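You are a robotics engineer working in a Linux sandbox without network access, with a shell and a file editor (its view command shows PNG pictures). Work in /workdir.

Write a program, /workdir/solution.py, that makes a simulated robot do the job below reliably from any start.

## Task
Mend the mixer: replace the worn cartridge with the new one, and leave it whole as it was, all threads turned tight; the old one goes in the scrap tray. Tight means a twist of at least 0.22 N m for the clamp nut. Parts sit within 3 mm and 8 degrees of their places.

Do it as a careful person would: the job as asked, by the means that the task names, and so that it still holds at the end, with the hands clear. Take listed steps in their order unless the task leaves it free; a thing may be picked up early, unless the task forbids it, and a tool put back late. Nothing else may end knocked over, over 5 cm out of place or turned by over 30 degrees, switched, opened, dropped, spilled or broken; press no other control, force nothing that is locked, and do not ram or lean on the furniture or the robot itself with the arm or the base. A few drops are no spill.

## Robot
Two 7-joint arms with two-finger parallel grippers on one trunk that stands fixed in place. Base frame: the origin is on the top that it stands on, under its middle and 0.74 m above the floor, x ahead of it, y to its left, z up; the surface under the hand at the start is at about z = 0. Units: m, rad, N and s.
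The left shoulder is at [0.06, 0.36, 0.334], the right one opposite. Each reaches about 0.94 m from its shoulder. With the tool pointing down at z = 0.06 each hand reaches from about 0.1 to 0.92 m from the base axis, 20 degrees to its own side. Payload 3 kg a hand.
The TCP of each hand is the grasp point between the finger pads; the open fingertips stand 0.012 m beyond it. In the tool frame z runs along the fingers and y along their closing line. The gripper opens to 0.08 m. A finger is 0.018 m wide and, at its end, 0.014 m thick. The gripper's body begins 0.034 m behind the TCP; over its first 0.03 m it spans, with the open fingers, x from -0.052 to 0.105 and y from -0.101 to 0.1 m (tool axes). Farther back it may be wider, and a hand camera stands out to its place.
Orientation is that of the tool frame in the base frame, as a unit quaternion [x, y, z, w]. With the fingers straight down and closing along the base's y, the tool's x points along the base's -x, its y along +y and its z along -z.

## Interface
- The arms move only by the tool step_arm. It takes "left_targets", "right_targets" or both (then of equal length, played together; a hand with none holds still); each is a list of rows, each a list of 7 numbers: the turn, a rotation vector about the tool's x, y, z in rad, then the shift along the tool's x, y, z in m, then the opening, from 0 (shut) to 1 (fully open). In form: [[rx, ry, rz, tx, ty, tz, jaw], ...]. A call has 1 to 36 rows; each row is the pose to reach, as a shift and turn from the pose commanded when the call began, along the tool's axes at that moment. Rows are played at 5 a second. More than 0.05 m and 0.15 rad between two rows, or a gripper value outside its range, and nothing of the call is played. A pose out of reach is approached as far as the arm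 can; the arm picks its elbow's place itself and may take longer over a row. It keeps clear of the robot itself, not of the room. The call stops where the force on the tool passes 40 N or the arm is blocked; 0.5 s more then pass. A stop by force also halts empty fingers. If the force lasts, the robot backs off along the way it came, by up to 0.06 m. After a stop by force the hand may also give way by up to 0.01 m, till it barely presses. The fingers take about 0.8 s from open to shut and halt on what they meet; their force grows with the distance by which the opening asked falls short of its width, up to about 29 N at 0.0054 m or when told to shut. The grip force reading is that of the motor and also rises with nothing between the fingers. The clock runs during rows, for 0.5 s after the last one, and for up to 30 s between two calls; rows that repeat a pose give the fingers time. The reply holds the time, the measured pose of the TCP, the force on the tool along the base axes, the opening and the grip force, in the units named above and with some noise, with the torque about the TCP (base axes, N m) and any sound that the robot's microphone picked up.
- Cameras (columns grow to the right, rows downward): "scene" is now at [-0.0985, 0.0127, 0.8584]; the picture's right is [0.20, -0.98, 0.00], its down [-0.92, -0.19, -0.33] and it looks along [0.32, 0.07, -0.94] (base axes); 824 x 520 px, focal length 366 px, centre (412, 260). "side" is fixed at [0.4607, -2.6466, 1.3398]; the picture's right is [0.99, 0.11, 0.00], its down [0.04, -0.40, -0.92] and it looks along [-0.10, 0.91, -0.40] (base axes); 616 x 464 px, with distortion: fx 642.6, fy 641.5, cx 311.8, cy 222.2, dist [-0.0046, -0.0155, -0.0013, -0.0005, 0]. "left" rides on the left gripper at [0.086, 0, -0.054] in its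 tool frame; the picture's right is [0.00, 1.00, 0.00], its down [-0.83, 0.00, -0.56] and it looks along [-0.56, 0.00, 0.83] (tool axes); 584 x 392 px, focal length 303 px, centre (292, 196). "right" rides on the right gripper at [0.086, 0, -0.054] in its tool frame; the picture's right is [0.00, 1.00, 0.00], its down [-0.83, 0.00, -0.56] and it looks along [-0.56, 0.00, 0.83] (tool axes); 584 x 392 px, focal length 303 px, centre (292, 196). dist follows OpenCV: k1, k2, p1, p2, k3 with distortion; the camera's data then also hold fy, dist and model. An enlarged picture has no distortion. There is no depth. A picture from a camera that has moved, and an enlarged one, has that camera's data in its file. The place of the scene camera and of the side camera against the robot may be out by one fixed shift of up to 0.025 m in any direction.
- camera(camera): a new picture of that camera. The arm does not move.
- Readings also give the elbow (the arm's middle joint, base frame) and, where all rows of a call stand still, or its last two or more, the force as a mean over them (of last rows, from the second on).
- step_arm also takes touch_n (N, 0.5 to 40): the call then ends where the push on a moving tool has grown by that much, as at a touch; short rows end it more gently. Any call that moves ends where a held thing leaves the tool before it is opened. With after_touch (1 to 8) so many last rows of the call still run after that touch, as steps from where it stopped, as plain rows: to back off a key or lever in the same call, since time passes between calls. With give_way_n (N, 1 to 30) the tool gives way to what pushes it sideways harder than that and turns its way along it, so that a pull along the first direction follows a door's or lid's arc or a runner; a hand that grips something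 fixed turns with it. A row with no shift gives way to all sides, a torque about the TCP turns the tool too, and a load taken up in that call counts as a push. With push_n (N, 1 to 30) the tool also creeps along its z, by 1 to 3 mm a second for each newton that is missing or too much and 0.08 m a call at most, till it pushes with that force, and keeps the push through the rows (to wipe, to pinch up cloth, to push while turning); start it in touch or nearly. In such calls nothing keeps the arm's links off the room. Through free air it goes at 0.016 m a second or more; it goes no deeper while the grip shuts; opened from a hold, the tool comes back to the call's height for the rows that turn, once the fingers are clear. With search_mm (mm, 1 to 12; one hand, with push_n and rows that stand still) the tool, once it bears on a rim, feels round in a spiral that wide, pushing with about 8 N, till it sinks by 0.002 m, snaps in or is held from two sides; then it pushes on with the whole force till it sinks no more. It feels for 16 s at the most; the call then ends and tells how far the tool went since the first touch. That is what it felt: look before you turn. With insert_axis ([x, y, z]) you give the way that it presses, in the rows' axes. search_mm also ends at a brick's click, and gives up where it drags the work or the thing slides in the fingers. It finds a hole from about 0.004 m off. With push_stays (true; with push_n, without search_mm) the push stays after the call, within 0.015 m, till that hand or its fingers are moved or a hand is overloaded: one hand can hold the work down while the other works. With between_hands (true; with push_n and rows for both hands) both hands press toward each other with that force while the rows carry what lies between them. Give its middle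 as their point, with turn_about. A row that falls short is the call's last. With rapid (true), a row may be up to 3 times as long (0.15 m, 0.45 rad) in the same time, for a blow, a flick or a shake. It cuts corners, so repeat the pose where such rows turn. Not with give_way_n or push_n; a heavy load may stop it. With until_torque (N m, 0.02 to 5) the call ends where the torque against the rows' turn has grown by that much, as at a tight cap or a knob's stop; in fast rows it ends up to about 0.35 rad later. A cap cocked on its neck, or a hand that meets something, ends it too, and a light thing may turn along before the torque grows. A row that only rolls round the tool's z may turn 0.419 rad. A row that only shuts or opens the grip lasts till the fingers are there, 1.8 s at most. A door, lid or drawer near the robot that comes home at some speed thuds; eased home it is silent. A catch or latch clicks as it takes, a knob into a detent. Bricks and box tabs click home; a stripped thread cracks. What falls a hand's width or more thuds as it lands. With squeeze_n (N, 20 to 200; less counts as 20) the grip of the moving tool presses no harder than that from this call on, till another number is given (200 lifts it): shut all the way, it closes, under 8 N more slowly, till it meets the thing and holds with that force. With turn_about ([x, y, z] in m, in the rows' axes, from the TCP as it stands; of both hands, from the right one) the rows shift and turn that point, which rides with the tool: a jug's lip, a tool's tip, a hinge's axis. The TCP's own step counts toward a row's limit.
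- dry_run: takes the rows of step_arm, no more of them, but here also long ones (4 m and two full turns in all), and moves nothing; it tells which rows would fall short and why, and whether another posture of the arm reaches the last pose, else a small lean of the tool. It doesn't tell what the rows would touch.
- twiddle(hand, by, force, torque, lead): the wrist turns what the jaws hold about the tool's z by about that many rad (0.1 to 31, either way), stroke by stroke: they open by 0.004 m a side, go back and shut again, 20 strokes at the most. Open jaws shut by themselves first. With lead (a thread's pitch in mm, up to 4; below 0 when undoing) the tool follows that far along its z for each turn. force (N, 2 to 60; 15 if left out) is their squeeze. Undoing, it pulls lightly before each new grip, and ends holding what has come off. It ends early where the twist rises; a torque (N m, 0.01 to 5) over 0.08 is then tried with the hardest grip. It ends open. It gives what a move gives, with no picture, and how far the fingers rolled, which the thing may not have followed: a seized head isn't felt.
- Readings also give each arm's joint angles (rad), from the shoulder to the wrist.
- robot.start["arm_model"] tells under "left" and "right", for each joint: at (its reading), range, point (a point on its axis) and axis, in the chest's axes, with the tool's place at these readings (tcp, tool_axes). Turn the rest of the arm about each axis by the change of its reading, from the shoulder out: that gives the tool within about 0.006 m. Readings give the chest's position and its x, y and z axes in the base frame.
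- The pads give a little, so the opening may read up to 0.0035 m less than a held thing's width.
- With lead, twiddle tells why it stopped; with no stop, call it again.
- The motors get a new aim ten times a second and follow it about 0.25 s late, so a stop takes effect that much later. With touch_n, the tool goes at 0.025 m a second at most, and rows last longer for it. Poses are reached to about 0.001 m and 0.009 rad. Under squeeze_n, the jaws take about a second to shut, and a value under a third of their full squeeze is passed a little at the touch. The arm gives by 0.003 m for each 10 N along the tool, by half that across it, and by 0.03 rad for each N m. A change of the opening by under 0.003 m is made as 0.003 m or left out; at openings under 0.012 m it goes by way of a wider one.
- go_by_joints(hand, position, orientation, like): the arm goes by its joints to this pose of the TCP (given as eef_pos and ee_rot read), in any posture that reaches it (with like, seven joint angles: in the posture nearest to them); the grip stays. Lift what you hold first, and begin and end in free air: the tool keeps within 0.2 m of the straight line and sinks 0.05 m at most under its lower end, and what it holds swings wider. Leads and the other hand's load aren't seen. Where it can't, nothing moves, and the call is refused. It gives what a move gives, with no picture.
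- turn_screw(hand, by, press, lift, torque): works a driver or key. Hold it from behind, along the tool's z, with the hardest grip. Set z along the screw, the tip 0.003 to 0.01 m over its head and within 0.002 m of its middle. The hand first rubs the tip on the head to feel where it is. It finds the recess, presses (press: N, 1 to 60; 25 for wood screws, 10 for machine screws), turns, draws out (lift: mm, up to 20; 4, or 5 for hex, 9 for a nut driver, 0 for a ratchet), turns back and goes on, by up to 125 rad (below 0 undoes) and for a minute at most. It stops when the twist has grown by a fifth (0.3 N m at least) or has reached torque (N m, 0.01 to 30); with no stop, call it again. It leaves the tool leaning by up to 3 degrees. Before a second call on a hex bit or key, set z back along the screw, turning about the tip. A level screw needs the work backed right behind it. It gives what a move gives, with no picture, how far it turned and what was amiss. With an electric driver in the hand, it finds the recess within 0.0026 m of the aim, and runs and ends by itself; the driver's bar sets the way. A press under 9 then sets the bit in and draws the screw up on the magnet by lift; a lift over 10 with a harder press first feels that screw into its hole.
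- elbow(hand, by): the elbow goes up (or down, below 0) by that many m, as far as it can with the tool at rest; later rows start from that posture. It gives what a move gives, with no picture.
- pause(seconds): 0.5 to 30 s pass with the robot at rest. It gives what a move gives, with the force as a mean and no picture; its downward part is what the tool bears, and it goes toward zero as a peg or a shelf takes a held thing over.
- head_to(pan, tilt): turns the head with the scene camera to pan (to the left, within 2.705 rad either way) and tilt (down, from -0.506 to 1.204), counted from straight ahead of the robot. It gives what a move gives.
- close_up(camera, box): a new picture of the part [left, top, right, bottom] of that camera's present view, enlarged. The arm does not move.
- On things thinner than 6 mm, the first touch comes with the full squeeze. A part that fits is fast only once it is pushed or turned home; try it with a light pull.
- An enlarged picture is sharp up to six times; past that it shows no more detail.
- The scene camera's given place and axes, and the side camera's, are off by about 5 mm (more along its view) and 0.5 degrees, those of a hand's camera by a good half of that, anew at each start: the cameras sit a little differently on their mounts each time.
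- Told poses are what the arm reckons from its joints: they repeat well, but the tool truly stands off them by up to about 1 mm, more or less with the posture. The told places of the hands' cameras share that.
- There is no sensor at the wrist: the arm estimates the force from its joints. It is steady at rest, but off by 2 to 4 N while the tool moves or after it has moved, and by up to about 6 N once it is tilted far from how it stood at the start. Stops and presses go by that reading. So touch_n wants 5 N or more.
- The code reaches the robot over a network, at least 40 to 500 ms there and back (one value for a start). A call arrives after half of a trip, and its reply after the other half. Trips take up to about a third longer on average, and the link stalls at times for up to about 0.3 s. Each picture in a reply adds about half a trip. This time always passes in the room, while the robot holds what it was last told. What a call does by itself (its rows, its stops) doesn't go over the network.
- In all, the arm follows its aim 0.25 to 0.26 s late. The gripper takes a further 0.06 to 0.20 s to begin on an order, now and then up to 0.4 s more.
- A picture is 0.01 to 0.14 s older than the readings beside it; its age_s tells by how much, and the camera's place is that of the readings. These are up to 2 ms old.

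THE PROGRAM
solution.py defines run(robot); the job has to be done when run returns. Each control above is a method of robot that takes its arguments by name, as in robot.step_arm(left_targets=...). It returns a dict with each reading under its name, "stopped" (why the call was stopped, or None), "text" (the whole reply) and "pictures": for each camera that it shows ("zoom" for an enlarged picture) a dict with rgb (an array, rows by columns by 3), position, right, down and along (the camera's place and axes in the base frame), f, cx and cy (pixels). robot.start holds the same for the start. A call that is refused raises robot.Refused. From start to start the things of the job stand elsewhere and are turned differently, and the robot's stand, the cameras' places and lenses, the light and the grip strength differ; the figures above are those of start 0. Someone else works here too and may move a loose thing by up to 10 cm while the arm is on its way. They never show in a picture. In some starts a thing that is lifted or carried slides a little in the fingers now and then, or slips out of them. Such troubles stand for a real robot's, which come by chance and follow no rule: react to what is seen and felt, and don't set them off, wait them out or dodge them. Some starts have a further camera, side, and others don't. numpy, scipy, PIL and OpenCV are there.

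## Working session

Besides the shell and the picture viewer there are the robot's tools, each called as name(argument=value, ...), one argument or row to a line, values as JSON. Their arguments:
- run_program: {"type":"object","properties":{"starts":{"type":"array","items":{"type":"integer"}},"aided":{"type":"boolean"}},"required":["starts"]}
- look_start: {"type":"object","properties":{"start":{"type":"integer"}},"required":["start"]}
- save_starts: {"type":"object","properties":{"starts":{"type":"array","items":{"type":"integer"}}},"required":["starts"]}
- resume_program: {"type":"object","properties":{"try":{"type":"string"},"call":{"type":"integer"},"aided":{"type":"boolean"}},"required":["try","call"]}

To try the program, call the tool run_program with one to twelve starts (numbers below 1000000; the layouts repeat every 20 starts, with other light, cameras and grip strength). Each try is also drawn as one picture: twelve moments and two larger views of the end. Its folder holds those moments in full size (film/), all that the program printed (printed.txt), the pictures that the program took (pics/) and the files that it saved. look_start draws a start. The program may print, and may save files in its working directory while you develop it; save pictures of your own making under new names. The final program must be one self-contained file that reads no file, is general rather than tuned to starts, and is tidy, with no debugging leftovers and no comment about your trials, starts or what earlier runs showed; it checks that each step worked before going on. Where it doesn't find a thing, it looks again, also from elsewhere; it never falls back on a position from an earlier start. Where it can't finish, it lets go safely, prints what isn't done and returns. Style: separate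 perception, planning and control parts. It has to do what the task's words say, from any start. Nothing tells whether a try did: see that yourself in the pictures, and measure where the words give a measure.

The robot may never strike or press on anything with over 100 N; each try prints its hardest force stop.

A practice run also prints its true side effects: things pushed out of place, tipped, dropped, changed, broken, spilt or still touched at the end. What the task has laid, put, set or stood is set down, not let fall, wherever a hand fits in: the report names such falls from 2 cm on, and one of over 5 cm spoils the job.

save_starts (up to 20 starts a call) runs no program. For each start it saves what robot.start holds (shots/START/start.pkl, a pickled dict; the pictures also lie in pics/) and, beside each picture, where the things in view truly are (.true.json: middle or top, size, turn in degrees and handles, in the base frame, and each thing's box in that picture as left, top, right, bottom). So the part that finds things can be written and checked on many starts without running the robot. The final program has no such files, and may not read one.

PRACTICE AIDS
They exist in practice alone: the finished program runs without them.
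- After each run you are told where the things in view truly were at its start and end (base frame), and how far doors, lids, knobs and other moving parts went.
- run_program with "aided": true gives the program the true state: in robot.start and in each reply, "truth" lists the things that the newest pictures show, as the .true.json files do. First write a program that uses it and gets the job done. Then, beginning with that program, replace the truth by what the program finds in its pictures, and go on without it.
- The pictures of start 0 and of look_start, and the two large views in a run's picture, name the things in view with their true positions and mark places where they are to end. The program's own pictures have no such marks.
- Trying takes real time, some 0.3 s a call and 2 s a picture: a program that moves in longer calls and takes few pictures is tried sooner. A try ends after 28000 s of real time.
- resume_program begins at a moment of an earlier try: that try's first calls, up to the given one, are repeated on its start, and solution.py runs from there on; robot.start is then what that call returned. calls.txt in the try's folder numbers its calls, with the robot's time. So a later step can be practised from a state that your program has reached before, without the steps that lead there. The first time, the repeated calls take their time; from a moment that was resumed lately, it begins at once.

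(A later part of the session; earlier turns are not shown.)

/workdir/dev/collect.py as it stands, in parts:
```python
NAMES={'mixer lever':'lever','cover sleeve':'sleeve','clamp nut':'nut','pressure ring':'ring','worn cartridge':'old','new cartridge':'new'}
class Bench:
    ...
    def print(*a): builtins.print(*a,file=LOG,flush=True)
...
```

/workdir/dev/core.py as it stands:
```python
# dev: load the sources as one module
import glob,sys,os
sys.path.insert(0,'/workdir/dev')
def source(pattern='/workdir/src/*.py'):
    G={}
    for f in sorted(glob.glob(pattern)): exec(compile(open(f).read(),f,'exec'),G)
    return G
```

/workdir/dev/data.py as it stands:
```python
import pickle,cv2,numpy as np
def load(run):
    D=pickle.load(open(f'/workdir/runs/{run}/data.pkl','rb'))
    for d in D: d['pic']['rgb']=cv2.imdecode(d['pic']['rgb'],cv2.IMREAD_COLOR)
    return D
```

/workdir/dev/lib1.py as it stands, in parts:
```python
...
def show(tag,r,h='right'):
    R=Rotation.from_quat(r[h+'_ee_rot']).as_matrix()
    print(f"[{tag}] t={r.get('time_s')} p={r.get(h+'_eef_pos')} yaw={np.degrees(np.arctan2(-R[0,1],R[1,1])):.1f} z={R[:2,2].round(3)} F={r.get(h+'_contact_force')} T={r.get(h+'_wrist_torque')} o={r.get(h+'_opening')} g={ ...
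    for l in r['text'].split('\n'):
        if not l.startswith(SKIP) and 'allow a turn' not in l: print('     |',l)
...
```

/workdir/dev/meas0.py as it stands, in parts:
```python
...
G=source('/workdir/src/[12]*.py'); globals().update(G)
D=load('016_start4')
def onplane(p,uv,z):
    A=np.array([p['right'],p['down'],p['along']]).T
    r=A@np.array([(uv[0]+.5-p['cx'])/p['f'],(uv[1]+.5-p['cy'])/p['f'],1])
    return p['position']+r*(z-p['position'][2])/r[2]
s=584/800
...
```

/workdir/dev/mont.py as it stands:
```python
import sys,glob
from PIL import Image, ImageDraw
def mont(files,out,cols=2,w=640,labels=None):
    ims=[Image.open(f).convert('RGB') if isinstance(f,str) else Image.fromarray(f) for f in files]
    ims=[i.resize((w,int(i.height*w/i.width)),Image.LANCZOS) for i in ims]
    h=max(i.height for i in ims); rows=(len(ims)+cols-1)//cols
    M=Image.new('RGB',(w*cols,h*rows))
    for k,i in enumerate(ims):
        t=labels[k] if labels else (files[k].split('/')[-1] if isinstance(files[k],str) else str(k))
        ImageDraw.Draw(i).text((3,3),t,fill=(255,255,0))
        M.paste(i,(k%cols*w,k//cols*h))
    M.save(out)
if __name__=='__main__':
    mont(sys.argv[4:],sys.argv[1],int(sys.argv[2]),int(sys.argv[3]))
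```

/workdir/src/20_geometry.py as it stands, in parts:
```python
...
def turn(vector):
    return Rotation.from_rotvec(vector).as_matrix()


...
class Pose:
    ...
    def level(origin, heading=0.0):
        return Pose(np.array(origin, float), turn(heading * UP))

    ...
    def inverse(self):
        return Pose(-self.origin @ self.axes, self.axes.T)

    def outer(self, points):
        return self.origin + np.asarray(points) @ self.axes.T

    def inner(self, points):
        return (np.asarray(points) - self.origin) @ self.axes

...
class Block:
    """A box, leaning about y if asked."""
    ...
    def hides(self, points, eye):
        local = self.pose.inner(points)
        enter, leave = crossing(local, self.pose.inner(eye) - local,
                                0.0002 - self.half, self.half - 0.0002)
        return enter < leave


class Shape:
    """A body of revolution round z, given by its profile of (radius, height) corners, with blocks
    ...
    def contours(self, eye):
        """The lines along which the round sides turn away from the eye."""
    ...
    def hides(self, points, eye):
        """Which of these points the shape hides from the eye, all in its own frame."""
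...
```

```bash
cd /workdir && cat > src/30_view.py <<'P'
# =============================================================================
# Perception: pictures, and fitting a shape's edges to them
# =============================================================================

def sample(image, pixels):
    """The image's values at these pixels; zero outside it."""
    flat = np.asarray(pixels, np.float32).reshape(-1, 2)
    padded = np.pad(flat, ((0, -len(flat) % 512 or 512), (0, 0))).reshape(-1, 512, 2)
    values = cv2.remap(image, padded, None, cv2.INTER_LINEAR, borderMode=cv2.BORDER_CONSTANT)
    return values.reshape(-1, *image.shape[2:])[:len(flat)].reshape(*pixels.shape[:-1],
                                                                    *image.shape[2:])


class View:
    """A picture and its pinhole camera. mount: how the camera truly sits against its told pose."""

    def __init__(self, picture, mount=None):
        self.rgb = np.ascontiguousarray(picture["rgb"], np.uint8)
        axes = Rotation.from_matrix(np.transpose([picture[k] for k in ("right", "down", "along")]))
        self.told = Pose(np.array(picture["position"], float), axes.as_matrix())
        self.camera = self.told if mount is None else self.told @ mount
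        self.focal = picture["f"]
        self.centre = np.array([picture["cx"], picture["cy"]]) - 0.5
        self.size = np.array(self.rgb.shape[1::-1])

    def project(self, points):
        local = self.camera.inner(points)
        return self.centre + self.focal * local[..., :2] / np.maximum(local[..., 2:], 1e-3)

    def on_level(self, pixels, height):
        """The points at this height that the pixels show."""
        slopes = (np.asarray(pixels, float) - self.centre) / self.focal
        rays = np.concatenate([slopes, np.ones_like(slopes[..., :1])], -1) @ self.camera.axes.T
        drop = np.minimum(rays[..., 2:], -1e-3)
        return self.camera.origin + rays * (height - self.camera.origin[2]) / drop

    def frames(self, pixels, margin=2):
        return ((pixels >= margin) & (pixels < self.size - 1 - margin)).all(-1)

    def scale(self, point):
        """Pixels to the metre at this point."""
        return self.focal / max(self.camera.inner(point)[2], 0.01)

    @cached_property
    def edges(self):
        """For each pixel the strength of its edge, as a vector at twice the normal's angle."""
        lab = cv2.cvtColor(self.rgb.astype(np.float32) / 255, cv2.COLOR_RGB2Lab)
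        lab = cv2.GaussianBlur(lab, (0, 0), 0.9)
        across, down = (cv2.Scharr(lab, cv2.CV_32F, *d) / 32 for d in ((1, 0), (0, 1)))
        tensor = np.dstack([(across ** 2 - down ** 2).sum(2), 2 * (across * down).sum(2)])
        return tensor / (np.linalg.norm(tensor, axis=2, keepdims=True) ** 0.5 + 1e-6)

    @cached_property
    def faint(self):
        """The edge strength that counts half, going by the picture's grain."""
        return 0.5 + 2.5 * float(np.percentile(np.linalg.norm(self.edges, axis=2), 30))

    def outline(self, shape, pose, others=()):
        """The shape's edge points that show in the picture, in its own frame, with their pixels
        and normals there. others: (shape, pose) pairs that may be in the way."""
        points, tangents = shape.outline(pose.inner(self.camera.origin))
        placed = pose.outer(points)
        pixels = self.project(placed)
        runs = self.project(pose.outer(points + 1e-4 * tangents)) - pixels
        lengths = np.linalg.norm(runs, axis=1)
        shown = self.frames(pixels) & (lengths > 2e-5 * self.scale(pose.origin))
        shown &= ~self.hidden(placed, others)
        normals = runs[shown] @ [[0, 1], [-1, 0]] / lengths[shown, None]
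        return points[shown], pixels[shown], normals

    def hidden(self, points, others):
        hidden = np.zeros(len(points), bool)
        for shape, pose in others:
            hidden |= shape.hides(pose.inner(points), pose.inner(self.camera.origin))
        return hidden

    def match(self, pixels, normals, span):
        """How far along each normal the likeliest edge lies, and how sure that is (0 to 1)."""
        offsets = np.arange(-np.ceil(span) - 1, np.ceil(span) + 1.1, 0.5)
        probes = pixels[:, None] + offsets[:, None] * normals[:, None]
        along = 0.7 * (normals @ [[0, -1], [1, 0]])[:, None]
        edges = sum(sample(self.edges, probes + k * along) for k in (-2, 0, 2)) / 3
        strength = np.einsum("nsk,nk->ns", edges, doubled(normals))
        square = np.maximum(strength, 0) / (np.linalg.norm(edges, axis=2) + 1e-6)
        before, peak, after = strength[:, :-2], strength[:, 1:-1], strength[:, 2:]
        sure = np.maximum(peak, 0) ** 2
        sure = sure / (sure + self.faint ** 2) * square[:, 1:-1] ** 4
        sure *= (peak >= before) & (peak > after)
        best = (sure * np.exp(-(offsets[1:-1] / span) ** 2)).argmax(1)
        rows = np.arange(len(pixels))
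        before, peak, after = before[rows, best], peak[rows, best], after[rows, best]
        between = 0.25 * (after - before) / np.maximum(2 * peak - before - after, 1e-6)
        return offsets[1:-1][best] + np.clip(between, -0.5, 0.5), sure[rows, best]


def doubled(normals):
    return np.stack([normals[:, 0] ** 2 - normals[:, 1] ** 2,
                     2 * normals[:, 0] * normals[:, 1]], 1)


def fit_edges(sightings, doubt, spans=(5, 3, 2, 1.5), others=(), start=None):
    """The numbers that lay shapes on their edges in the pictures.

    sightings: (view, shape, pose_of) triples, pose_of giving the shape's pose for the numbers.
    doubt: how far each number is expected to be from zero. spans: pixels searched in each round.
    """
    doubt = np.asarray(doubt, float)
    numbers = np.zeros(len(doubt)) if start is None else np.array(start, float)
    for span in spans:
        slopes, misses, weights = [], [], []
        for view, shape, pose_of in sightings:
            points, pixels, normals = view.outline(shape, pose_of(numbers), others)
            if len(points):
                miss, sure = view.match(pixels, normals, span)
                moved = [view.project(pose_of(numbers + 1e-3 * step).outer(points)) - pixels
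                         for step in np.diag(doubt)]
                slopes.append(1e3 * np.einsum("knd,nd->nk", moved, normals))
                misses.append(miss)
                weights.append(sure)
        if not slopes:
            break
        slopes, misses, weights = np.vstack(slopes), np.hstack(misses), np.hstack(weights)
        step = np.zeros(len(doubt))
        for _ in range(5):
            trust = 0.2 * weights / (1 + ((misses - slopes @ step) / (0.4 * span)) ** 2) ** 2
            step = np.linalg.solve((slopes.T * trust) @ slopes + np.eye(len(doubt)),
                                   slopes.T @ (trust * misses) - numbers / doubt)
        numbers = numbers + step * doubt
    return numbers


def edge_support(view, shape, pose, others=()):
    """The share of the shape's edges in view that the picture bears out, and their count."""
    _, pixels, normals = view.outline(shape, pose, others)
    if not len(pixels):
        return 0.0, 0
    slack = max(1.0, 0.0003 * view.scale(pose.origin))
    miss, sure = view.match(pixels, normals, 1.5 * slack)
    return float(np.mean(sure * np.exp(-0.5 * (miss / slack) ** 2))), len(pixels)
P
cat > dev/draw.py <<'P'
import numpy as np, cv2
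def overlay(view,items,others=(),zoom=2,col=(0,255,0),img=None):
    im=cv2.resize(view.rgb,None,fx=zoom,fy=zoom,interpolation=cv2.INTER_CUBIC) if img is None else img
    for shape,pose in items:
        _,px,n=view.outline(shape,pose,others)
        for p in px: cv2.circle(im,tuple(np.round(((p+.5)*zoom-.5)*8).astype(int)),8,col,-1,cv2.LINE_AA,3)
    return im
P
cat > dev/meas1.py <<'P'
from core import source
import numpy as np, cv2
from data import load
from mont import mont
from draw import overlay
G=source('/workdir/src/[123]*.py'); globals().update(G)
np.set_printoptions(suppress=True,precision=4,linewidth=150)
# plate in mixer frame: x toward spout
def plate(x0=-.05,x1=.06,y=.065,t=.010,sx0=-.04,sx1=.05,sy=.055,sz=.012,sr=.004):
    return Shape(blocks=[Block((x0,-y,0),(x1,y,t))],marks=[(a,b,sz,sr) for a in (sx0,sx1) for b in (-sy,sy)],spacing=.003)
body=Shape([(0,.01),(.027,.01),(.027,.12),(.024,.123),(.024,.155),(0,.155)],[Block((0,-.018,.03),(.1,.018,.08)),Block((0,-.012,.135),(.083,.012,.155))])
hub=Shape([(0,0),(.024,0),(.024,.029),(.021,.032),(0,.032)],marks=[(.0075,.005,.032,.0025),(.0075,-.005,.032,.0025)])
def mount_of(n): return Pose(n[:3],turn(n[3:6]))
for run in ('016_start3','016_start4','016_start5'):
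    D=load(run); V=[View(d['pic']) for d in D if d['tag']=='calib']; M=np.array([*D[2]['M'],0])
    def po(v,z=0): return lambda n: v.told@mount_of(n).inverse()@v.told.inverse()@Pose.level(M+[n[6],n[7],z],np.pi+n[8])
    P=plate()
    n=fit_edges([(v,P,po(v)) for v in V],[.003]*3+[.006]*3+[.003,.003,.01],spans=(14,10,8,6,4,3,2),others=[(body,Pose.level(M,np.pi))])
    print(run,n,[round(edge_support(v,P,po(v)(n),[(body,Pose.level(M,np.pi))])[0],2) for v in V])
    if run=='016_start4':
        ims=[overlay(v,[(hub,po(v,.123)(n))],img=overlay(v,[(P,po(v)(n))],[(body,Pose.level(M,np.pi))])) for v in V]
        mont([ims[i] for i in (0,1,2,4)],'/workdir/m.png',2,1000)
P
cd dev && time python3 meas1.py
```

```text
016_start3 [-0.0016  0.0015  0.0027 -0.0008 -0.0021 -0.0047 -0.0014 -0.0037 -0.0014] [0.4, 0.82, 0.63, 0.14, 0.72]
016_start4 [ 0.0018 -0.0028  0.0041  0.0008 -0.004   0.0068  0.0005 -0.0016 -0.0151] [0.39, 0.8, 0.38, 0.17, 0.71]
016_start5 [-0.0011 -0.0008  0.0059 -0.     -0.0034  0.0011 -0.0011 -0.0042 -0.0018] [0.4, 0.82, 0.61, 0.16, 0.57]
real	0m3.489s
user	0m3.437s
sys	0m0.221s
```

View /workdir/m.png

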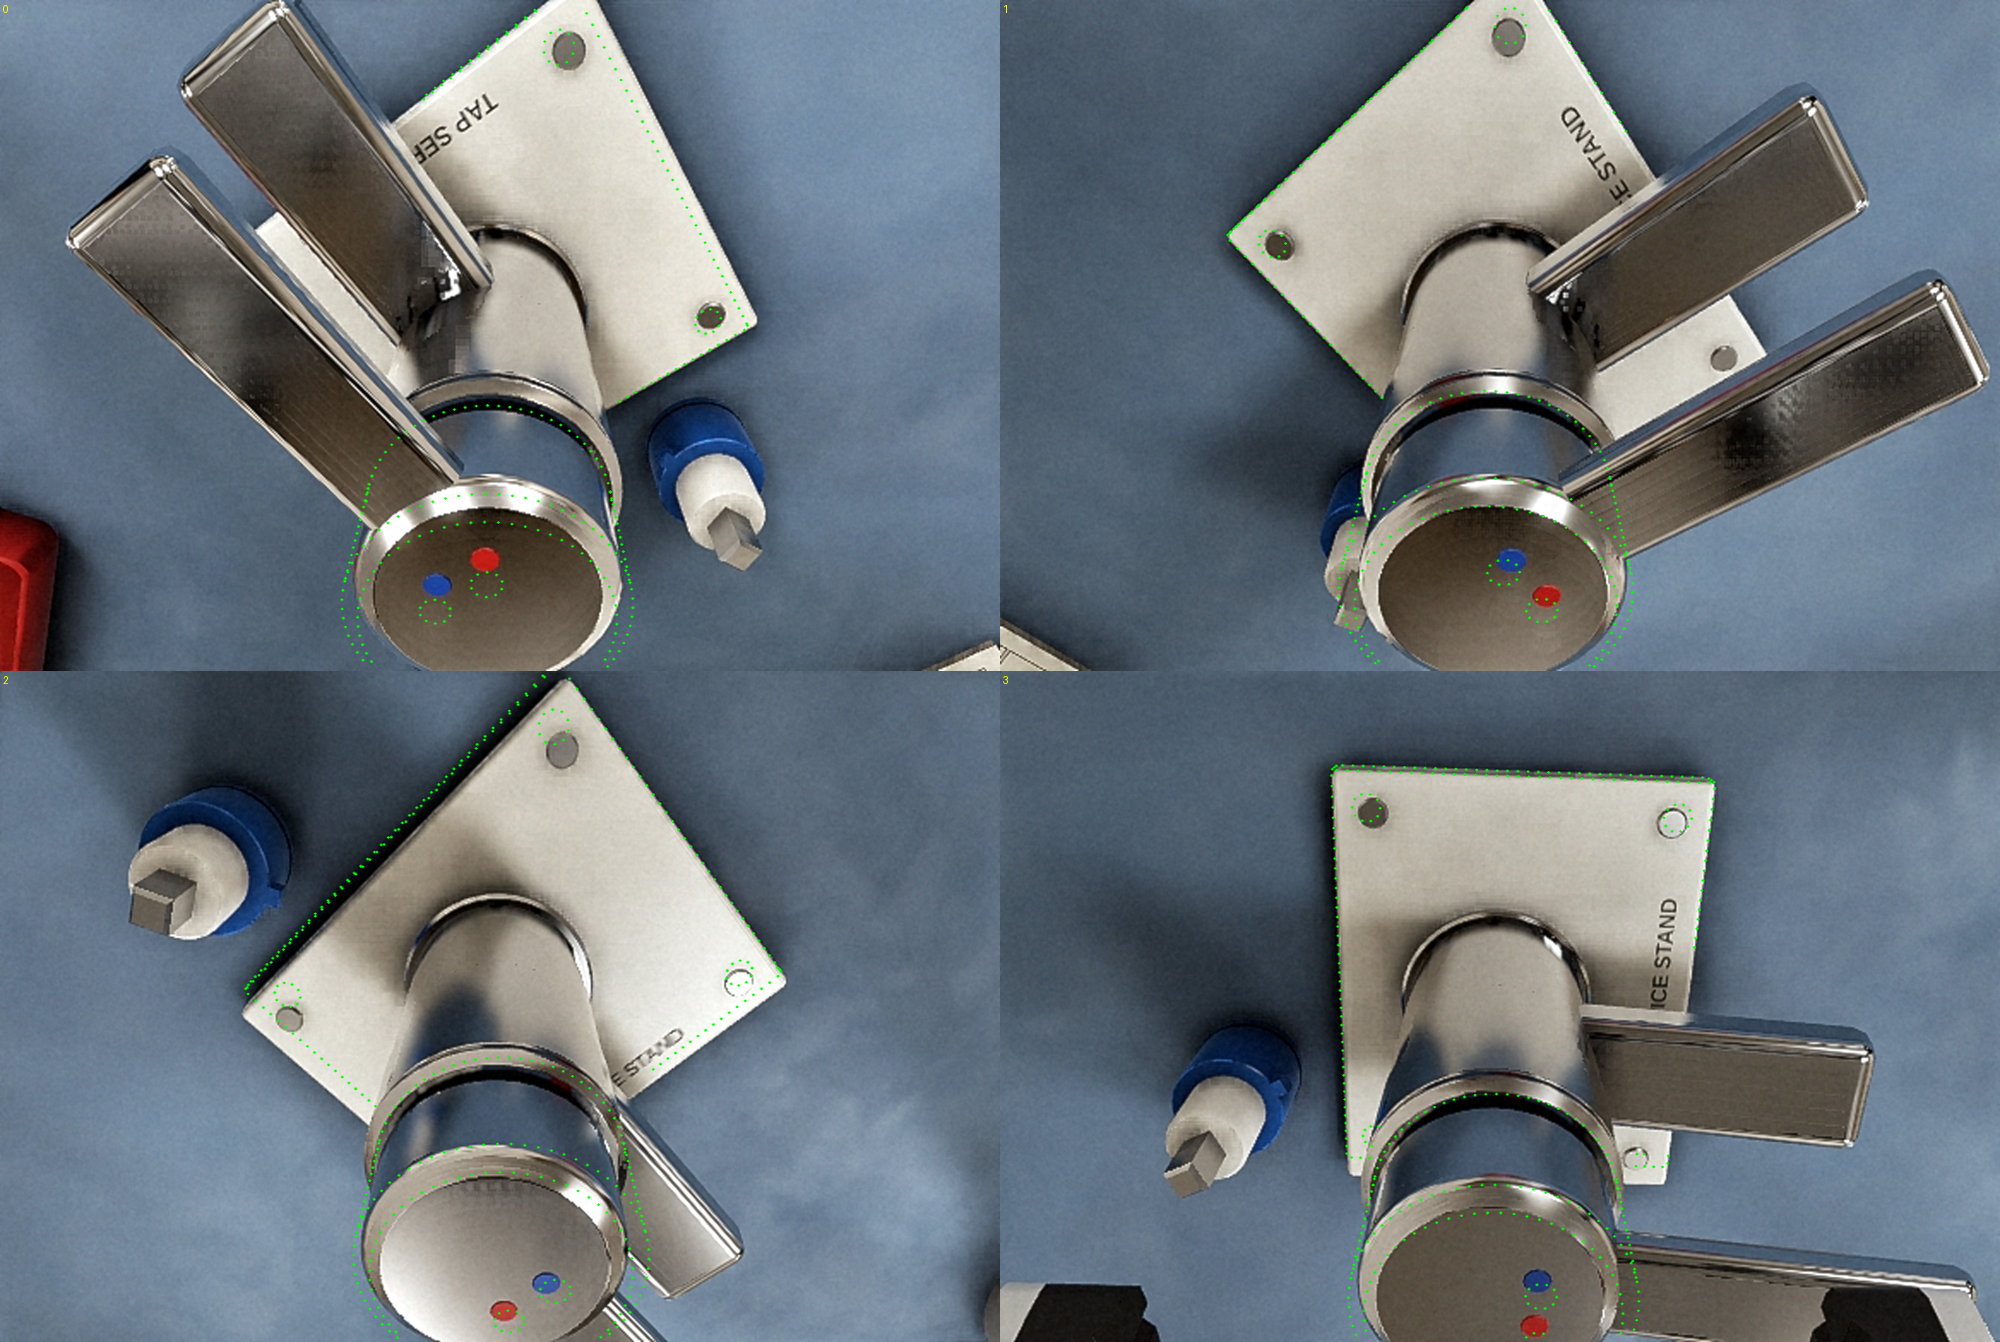

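```bash
cd /workdir && cat > dev/dims.py <<'P'
# dev: joint fit of dimensions and poses
import numpy as np
def allpts(shape,eye):
    lines=[(shape.points,shape.tangents),*shape.contours(eye)]
    return [np.vstack(c) for c in zip(*lines)]
def fitdims(items,P0,doubt,spans,verbose=False):
    """items: list of (view, fn(P)->(shape,pose,others), keys). P0: dict name->value; doubt: dict"""
    keys=list(doubt); P=dict(P0)
    for span in spans:
        A=[];b=[];w=[]
        for view,fn,ks in items:
            shape,pose,others=fn(P); eye=pose.inner(view.camera.origin)
            pts,tan=allpts(shape,eye); placed=pose.outer(pts); px=view.project(placed)
            runs=view.project(pose.outer(pts+1e-4*tan))-px; L=np.linalg.norm(runs,axis=1)
            ok=~shape.hides(pts,eye)&view.frames(px)&(L>2e-5*view.scale(pose.origin))&~view.hidden(placed,others)
            if not ok.any(): continue
            nrm=runs[ok]@[[0,1],[-1,0]]/L[ok,None]; miss,sure=view.match(px[ok],nrm,span)
            J=np.zeros((ok.sum(),len(keys)))
            for j,k in enumerate(keys):
                if k not in ks: continue
                for e in (1e-3,-1e-3):
                    Q=dict(P); Q[k]+=e*doubt[k]; s2,p2,_=fn(Q); q,_=allpts(s2,p2.inner(view.camera.origin))
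                    if len(q)==len(pts): J[:,j]=((view.project(p2.outer(q[ok]))-px[ok])*nrm).sum(1)/e; break
            A.append(J);b.append(miss);w.append(sure)
        A=np.vstack(A);b=np.hstack(b);w=np.hstack(w); st=np.zeros(len(keys)); cur=np.array([(P[k]-P0[k])/doubt[k] for k in keys])
        for _ in range(5):
            t=0.2*w/(1+((b-A@st)/(0.4*span))**2)**2; H=(A.T*t)@A+np.eye(len(keys)); st=np.linalg.solve(H,A.T@(t*b)-cur)
        for k,s in zip(keys,st): P[k]+=s*doubt[k]
    sd=dict(zip(keys,np.sqrt(np.diag(np.linalg.inv(H)))*[doubt[k] for k in keys]))
    return P,sd
P
cat > dev/meas1.py <<'P'
from core import source
import numpy as np, cv2, pickle
from functools import lru_cache
from data import load
from mont import mont
from draw import overlay
from dims import fitdims
G=source('/workdir/src/[123]*.py'); globals().update(G)
np.set_printoptions(suppress=True,precision=4,linewidth=150)
PK=dict(x0=-.05,x1=.06,y=.069,t=.010,sx0=-.04,sx1=.05,sy=.059,sz=.012,sr=.004)
@lru_cache(200)
def plate(x0,x1,y,t,sx0,sx1,sy,sz,sr):
    return Shape(blocks=[Block((x0,-y,t-1e-5),(x1,y,t))],marks=[(a,b,sz,sr) for a in (sx0,sx1) for b in (-sy,sy)],spacing=.0015)
HK=dict(R=.0238,zc=.029,r=.021,dx=.0075,dy=.005,dr=.0022)
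@lru_cache(200)
def hub(R,zc,r,dx,dy,dr): return Shape([(0,zc),(R,zc),(r,.032),(0,.032)],marks=[(dx,dy,.0322,dr),(dx,-dy,.0322,dr)],spacing=.001)
body=Shape([(0,.01),(.029,.01),(.027,.12),(.024,.123),(.024,.155),(0,.155)],[Block((0,-.018,.05),(.1,.018,.08)),Block((0,-.012,.14),(.083,.012,.155))])
P0={**PK,**HK}; doubt={k:.003 for k in P0}; items=[]; VS={}
for run in ('016_start3','016_start4','016_start5'):
    D=load(run); V=[View(d['pic']) for d in D if d['tag'] in('calib','mixer lever')]; M=np.array([*D[2]['M'],0]); VS[run]=V
    ck=[run+k for k in 'abcdefxyh']
    for k,s in zip(ck,[.003]*3+[.006]*3+[.001,.001,.002]): P0[k]=0.; doubt[k]=s
    def po(P,v,z,ck=ck,M=M):
        n=np.array([P[k] for k in ck]); return v.told@Pose(n[:3],turn(n[3:6])).inverse()@v.told.inverse()@Pose.level(M+[n[6],n[7],z],np.pi+n[8])
    for v in V:
        items.append((v,lambda P,v=v,po=po:(plate(*[P[k] for k in PK]),po(P,v,0),[(body,po(P,v,0))]),ck+list(PK)))
        items.append((v,lambda P,v=v,po=po:(hub(*[P[k] for k in HK]),po(P,v,.123),[]),ck+list(HK)))
P,sd=fitdims(items,P0,doubt,(16,14,12,10,8,6,4,3,2,2,1.5))
print({k:round(float(P[k])*1000,2) for k in {**PK,**HK}}); print({k:round(float(sd[k])*1000,2) for k in {**PK,**HK}})
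for run in VS: print(run,np.array([P[run+k] for k in 'abcdefxyh']))
print([round(edge_support(v,*fn(P))[0],2) for v,fn,_ in items])
pickle.dump(P,open('cal.pkl','wb'))
V=VS['016_start4']; ims=[]
for v in V:
    im=None
    for v2,fn,_ in items:
        if v2 is v: s,p,o=fn(P); im=overlay(v,[(s,p)],o,img=im)
    ims.append(im)
mont([ims[i] for i in (0,2,4,5)],'/workdir/m.png',2,900)
P
cd dev && time python3 meas1.py
```

```text
{'x0': -49.23, 'x1': 61.56, 'y': 69.07, 't': 15.78, 'sx0': -37.25, 'sx1': 49.43, 'sy': 57.17, 'sz': 18.32, 'sr': 4.38, 'R': 23.09, 'zc': 28.74, 'r': 19.44, 'dx': 7.95, 'dy': 4.88, 'dr': 2.38}
{'x0': 0.11, 'x1': 0.13, 'y': 0.13, 't': 0.48, 'sx0': 0.15, 'sx1': 0.16, 'sy': 0.13, 'sz': 0.53, 'sr': 0.06, 'R': 0.03, 'zc': 0.07, 'r': 0.03, 'dx': 0.07, 'dy': 0.06, 'dr': 0.05}
016_start3 [-0.0018  0.0058 -0.0028  0.0035 -0.0011 -0.0049 -0.0004  0.      0.0006]
016_start4 [ 0.001  -0.0002 -0.0032  0.0057  0.0044 -0.0082 -0.0002  0.0001  0.0017]
016_start5 [-0.0023  0.0038 -0.0006  0.0037  0.0008  0.0025 -0.0001 -0.0006 -0.0006]
[0.95, 0.79, 0.92, 0.68, 0.82, 0.64, 0.52, 0.83, 0.8, 0.73, 0.91, 0.74, 0.91, 0.78, 0.93, 0.49, 0.94, 0.74, 0.85, 0.7, 0.67, 0.82, 0.67, 0.67, 0.39, 0.51, 0.9, 0.62, 0.92, 0.62, 0.94, 0.63, 0.73, 0.55, 0.74, 0.79, 0.79, 0.57]
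real	0m4.905s
user	0m6.136s
sys	0m0.168s
```

View /workdir/m.png

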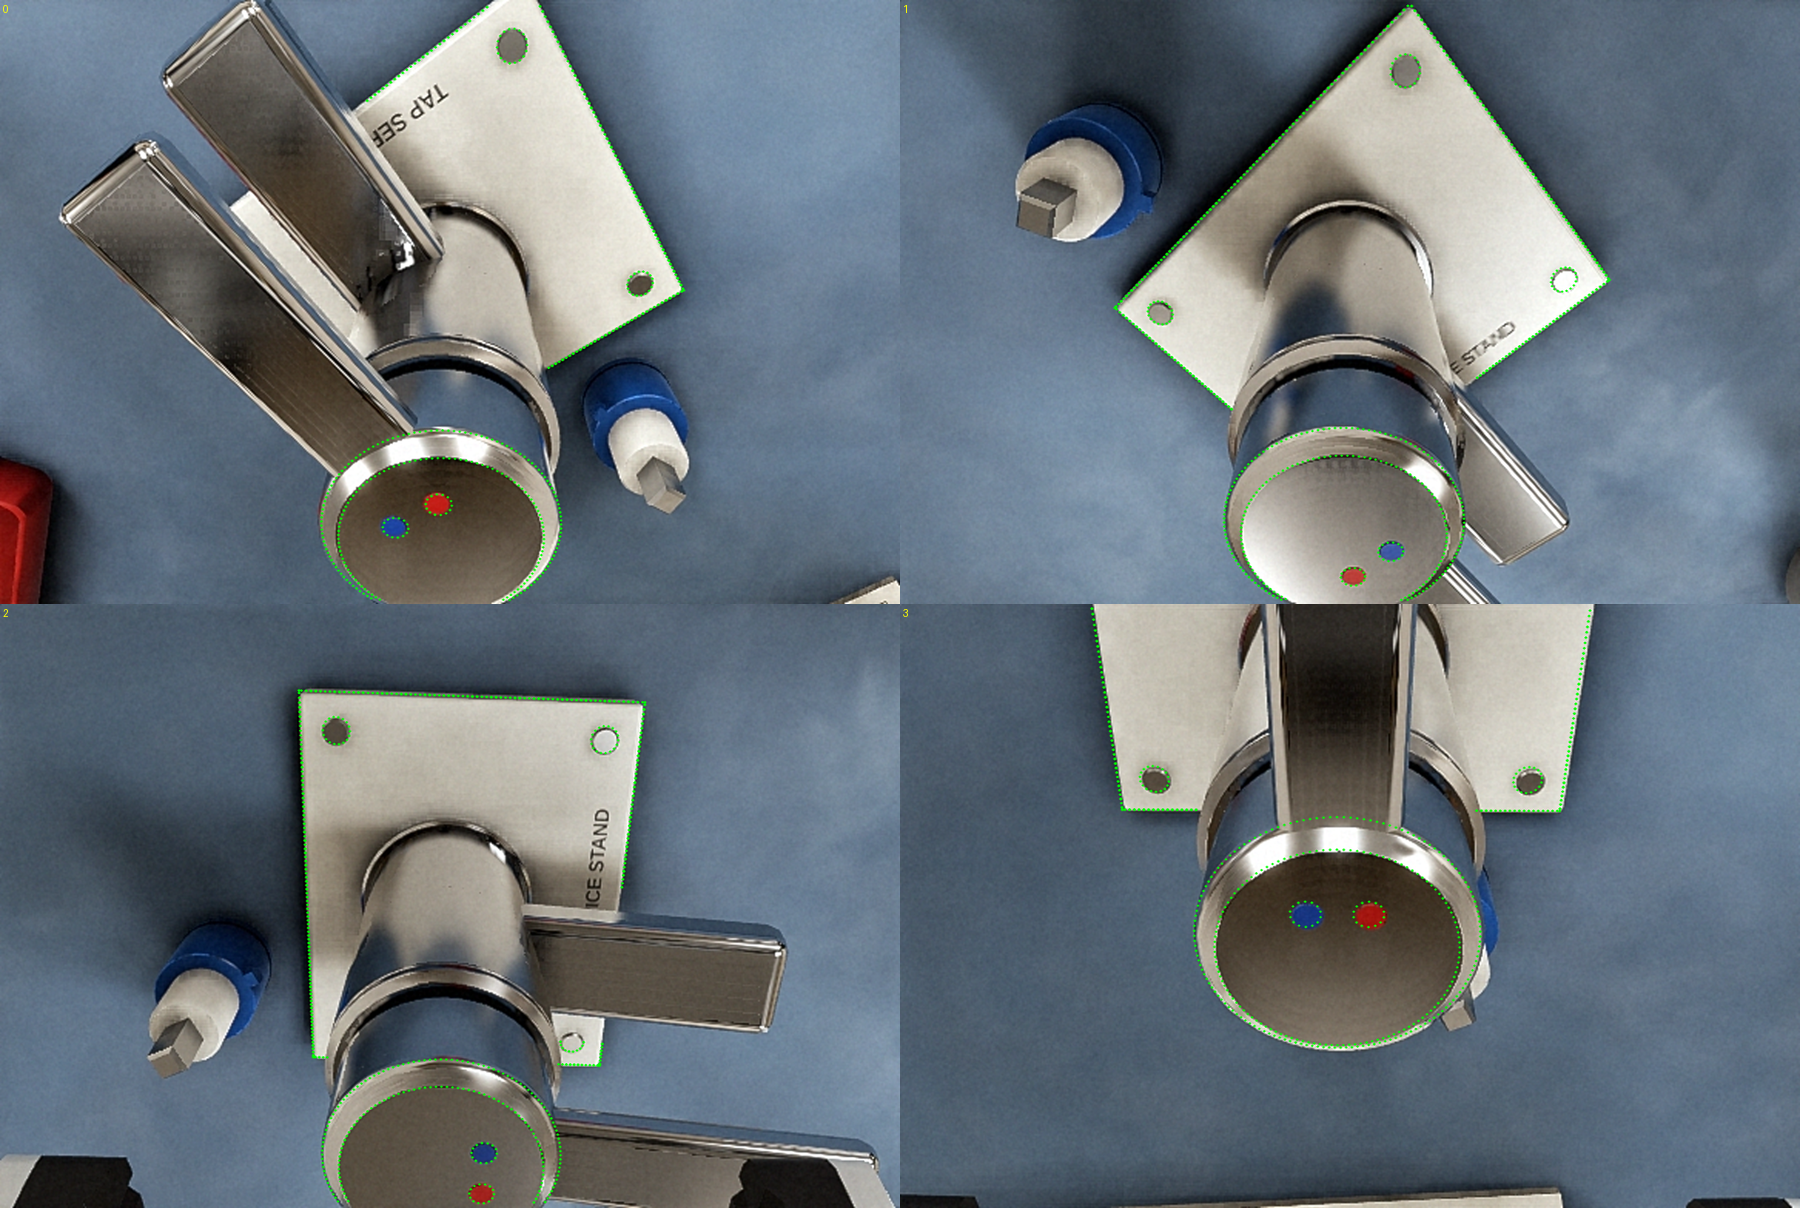

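```bash
cd /workdir && python3 - <<'P'
import sys; sys.path.insert(0,'dev')
from data import load
from mont import mont
import numpy as np, cv2
D=load('016_start4')
def crop(i,x0,y0,x1,y1,g=1):
    im=D[i]['pic']['rgb'][y0:y1,x0:x1]; return (255*(im/255.)**g).astype(np.uint8)
ims=[crop(22,140,60,440,360),crop(28,140,60,440,360),crop(35,190,110,390,310,.6),crop(8,160,60,430,330,.8),crop(15,200,30,540,370),crop(46,150,20,450,320)]
mont(ims,'m.png',3,640)
P
```

```text
(no output)
```

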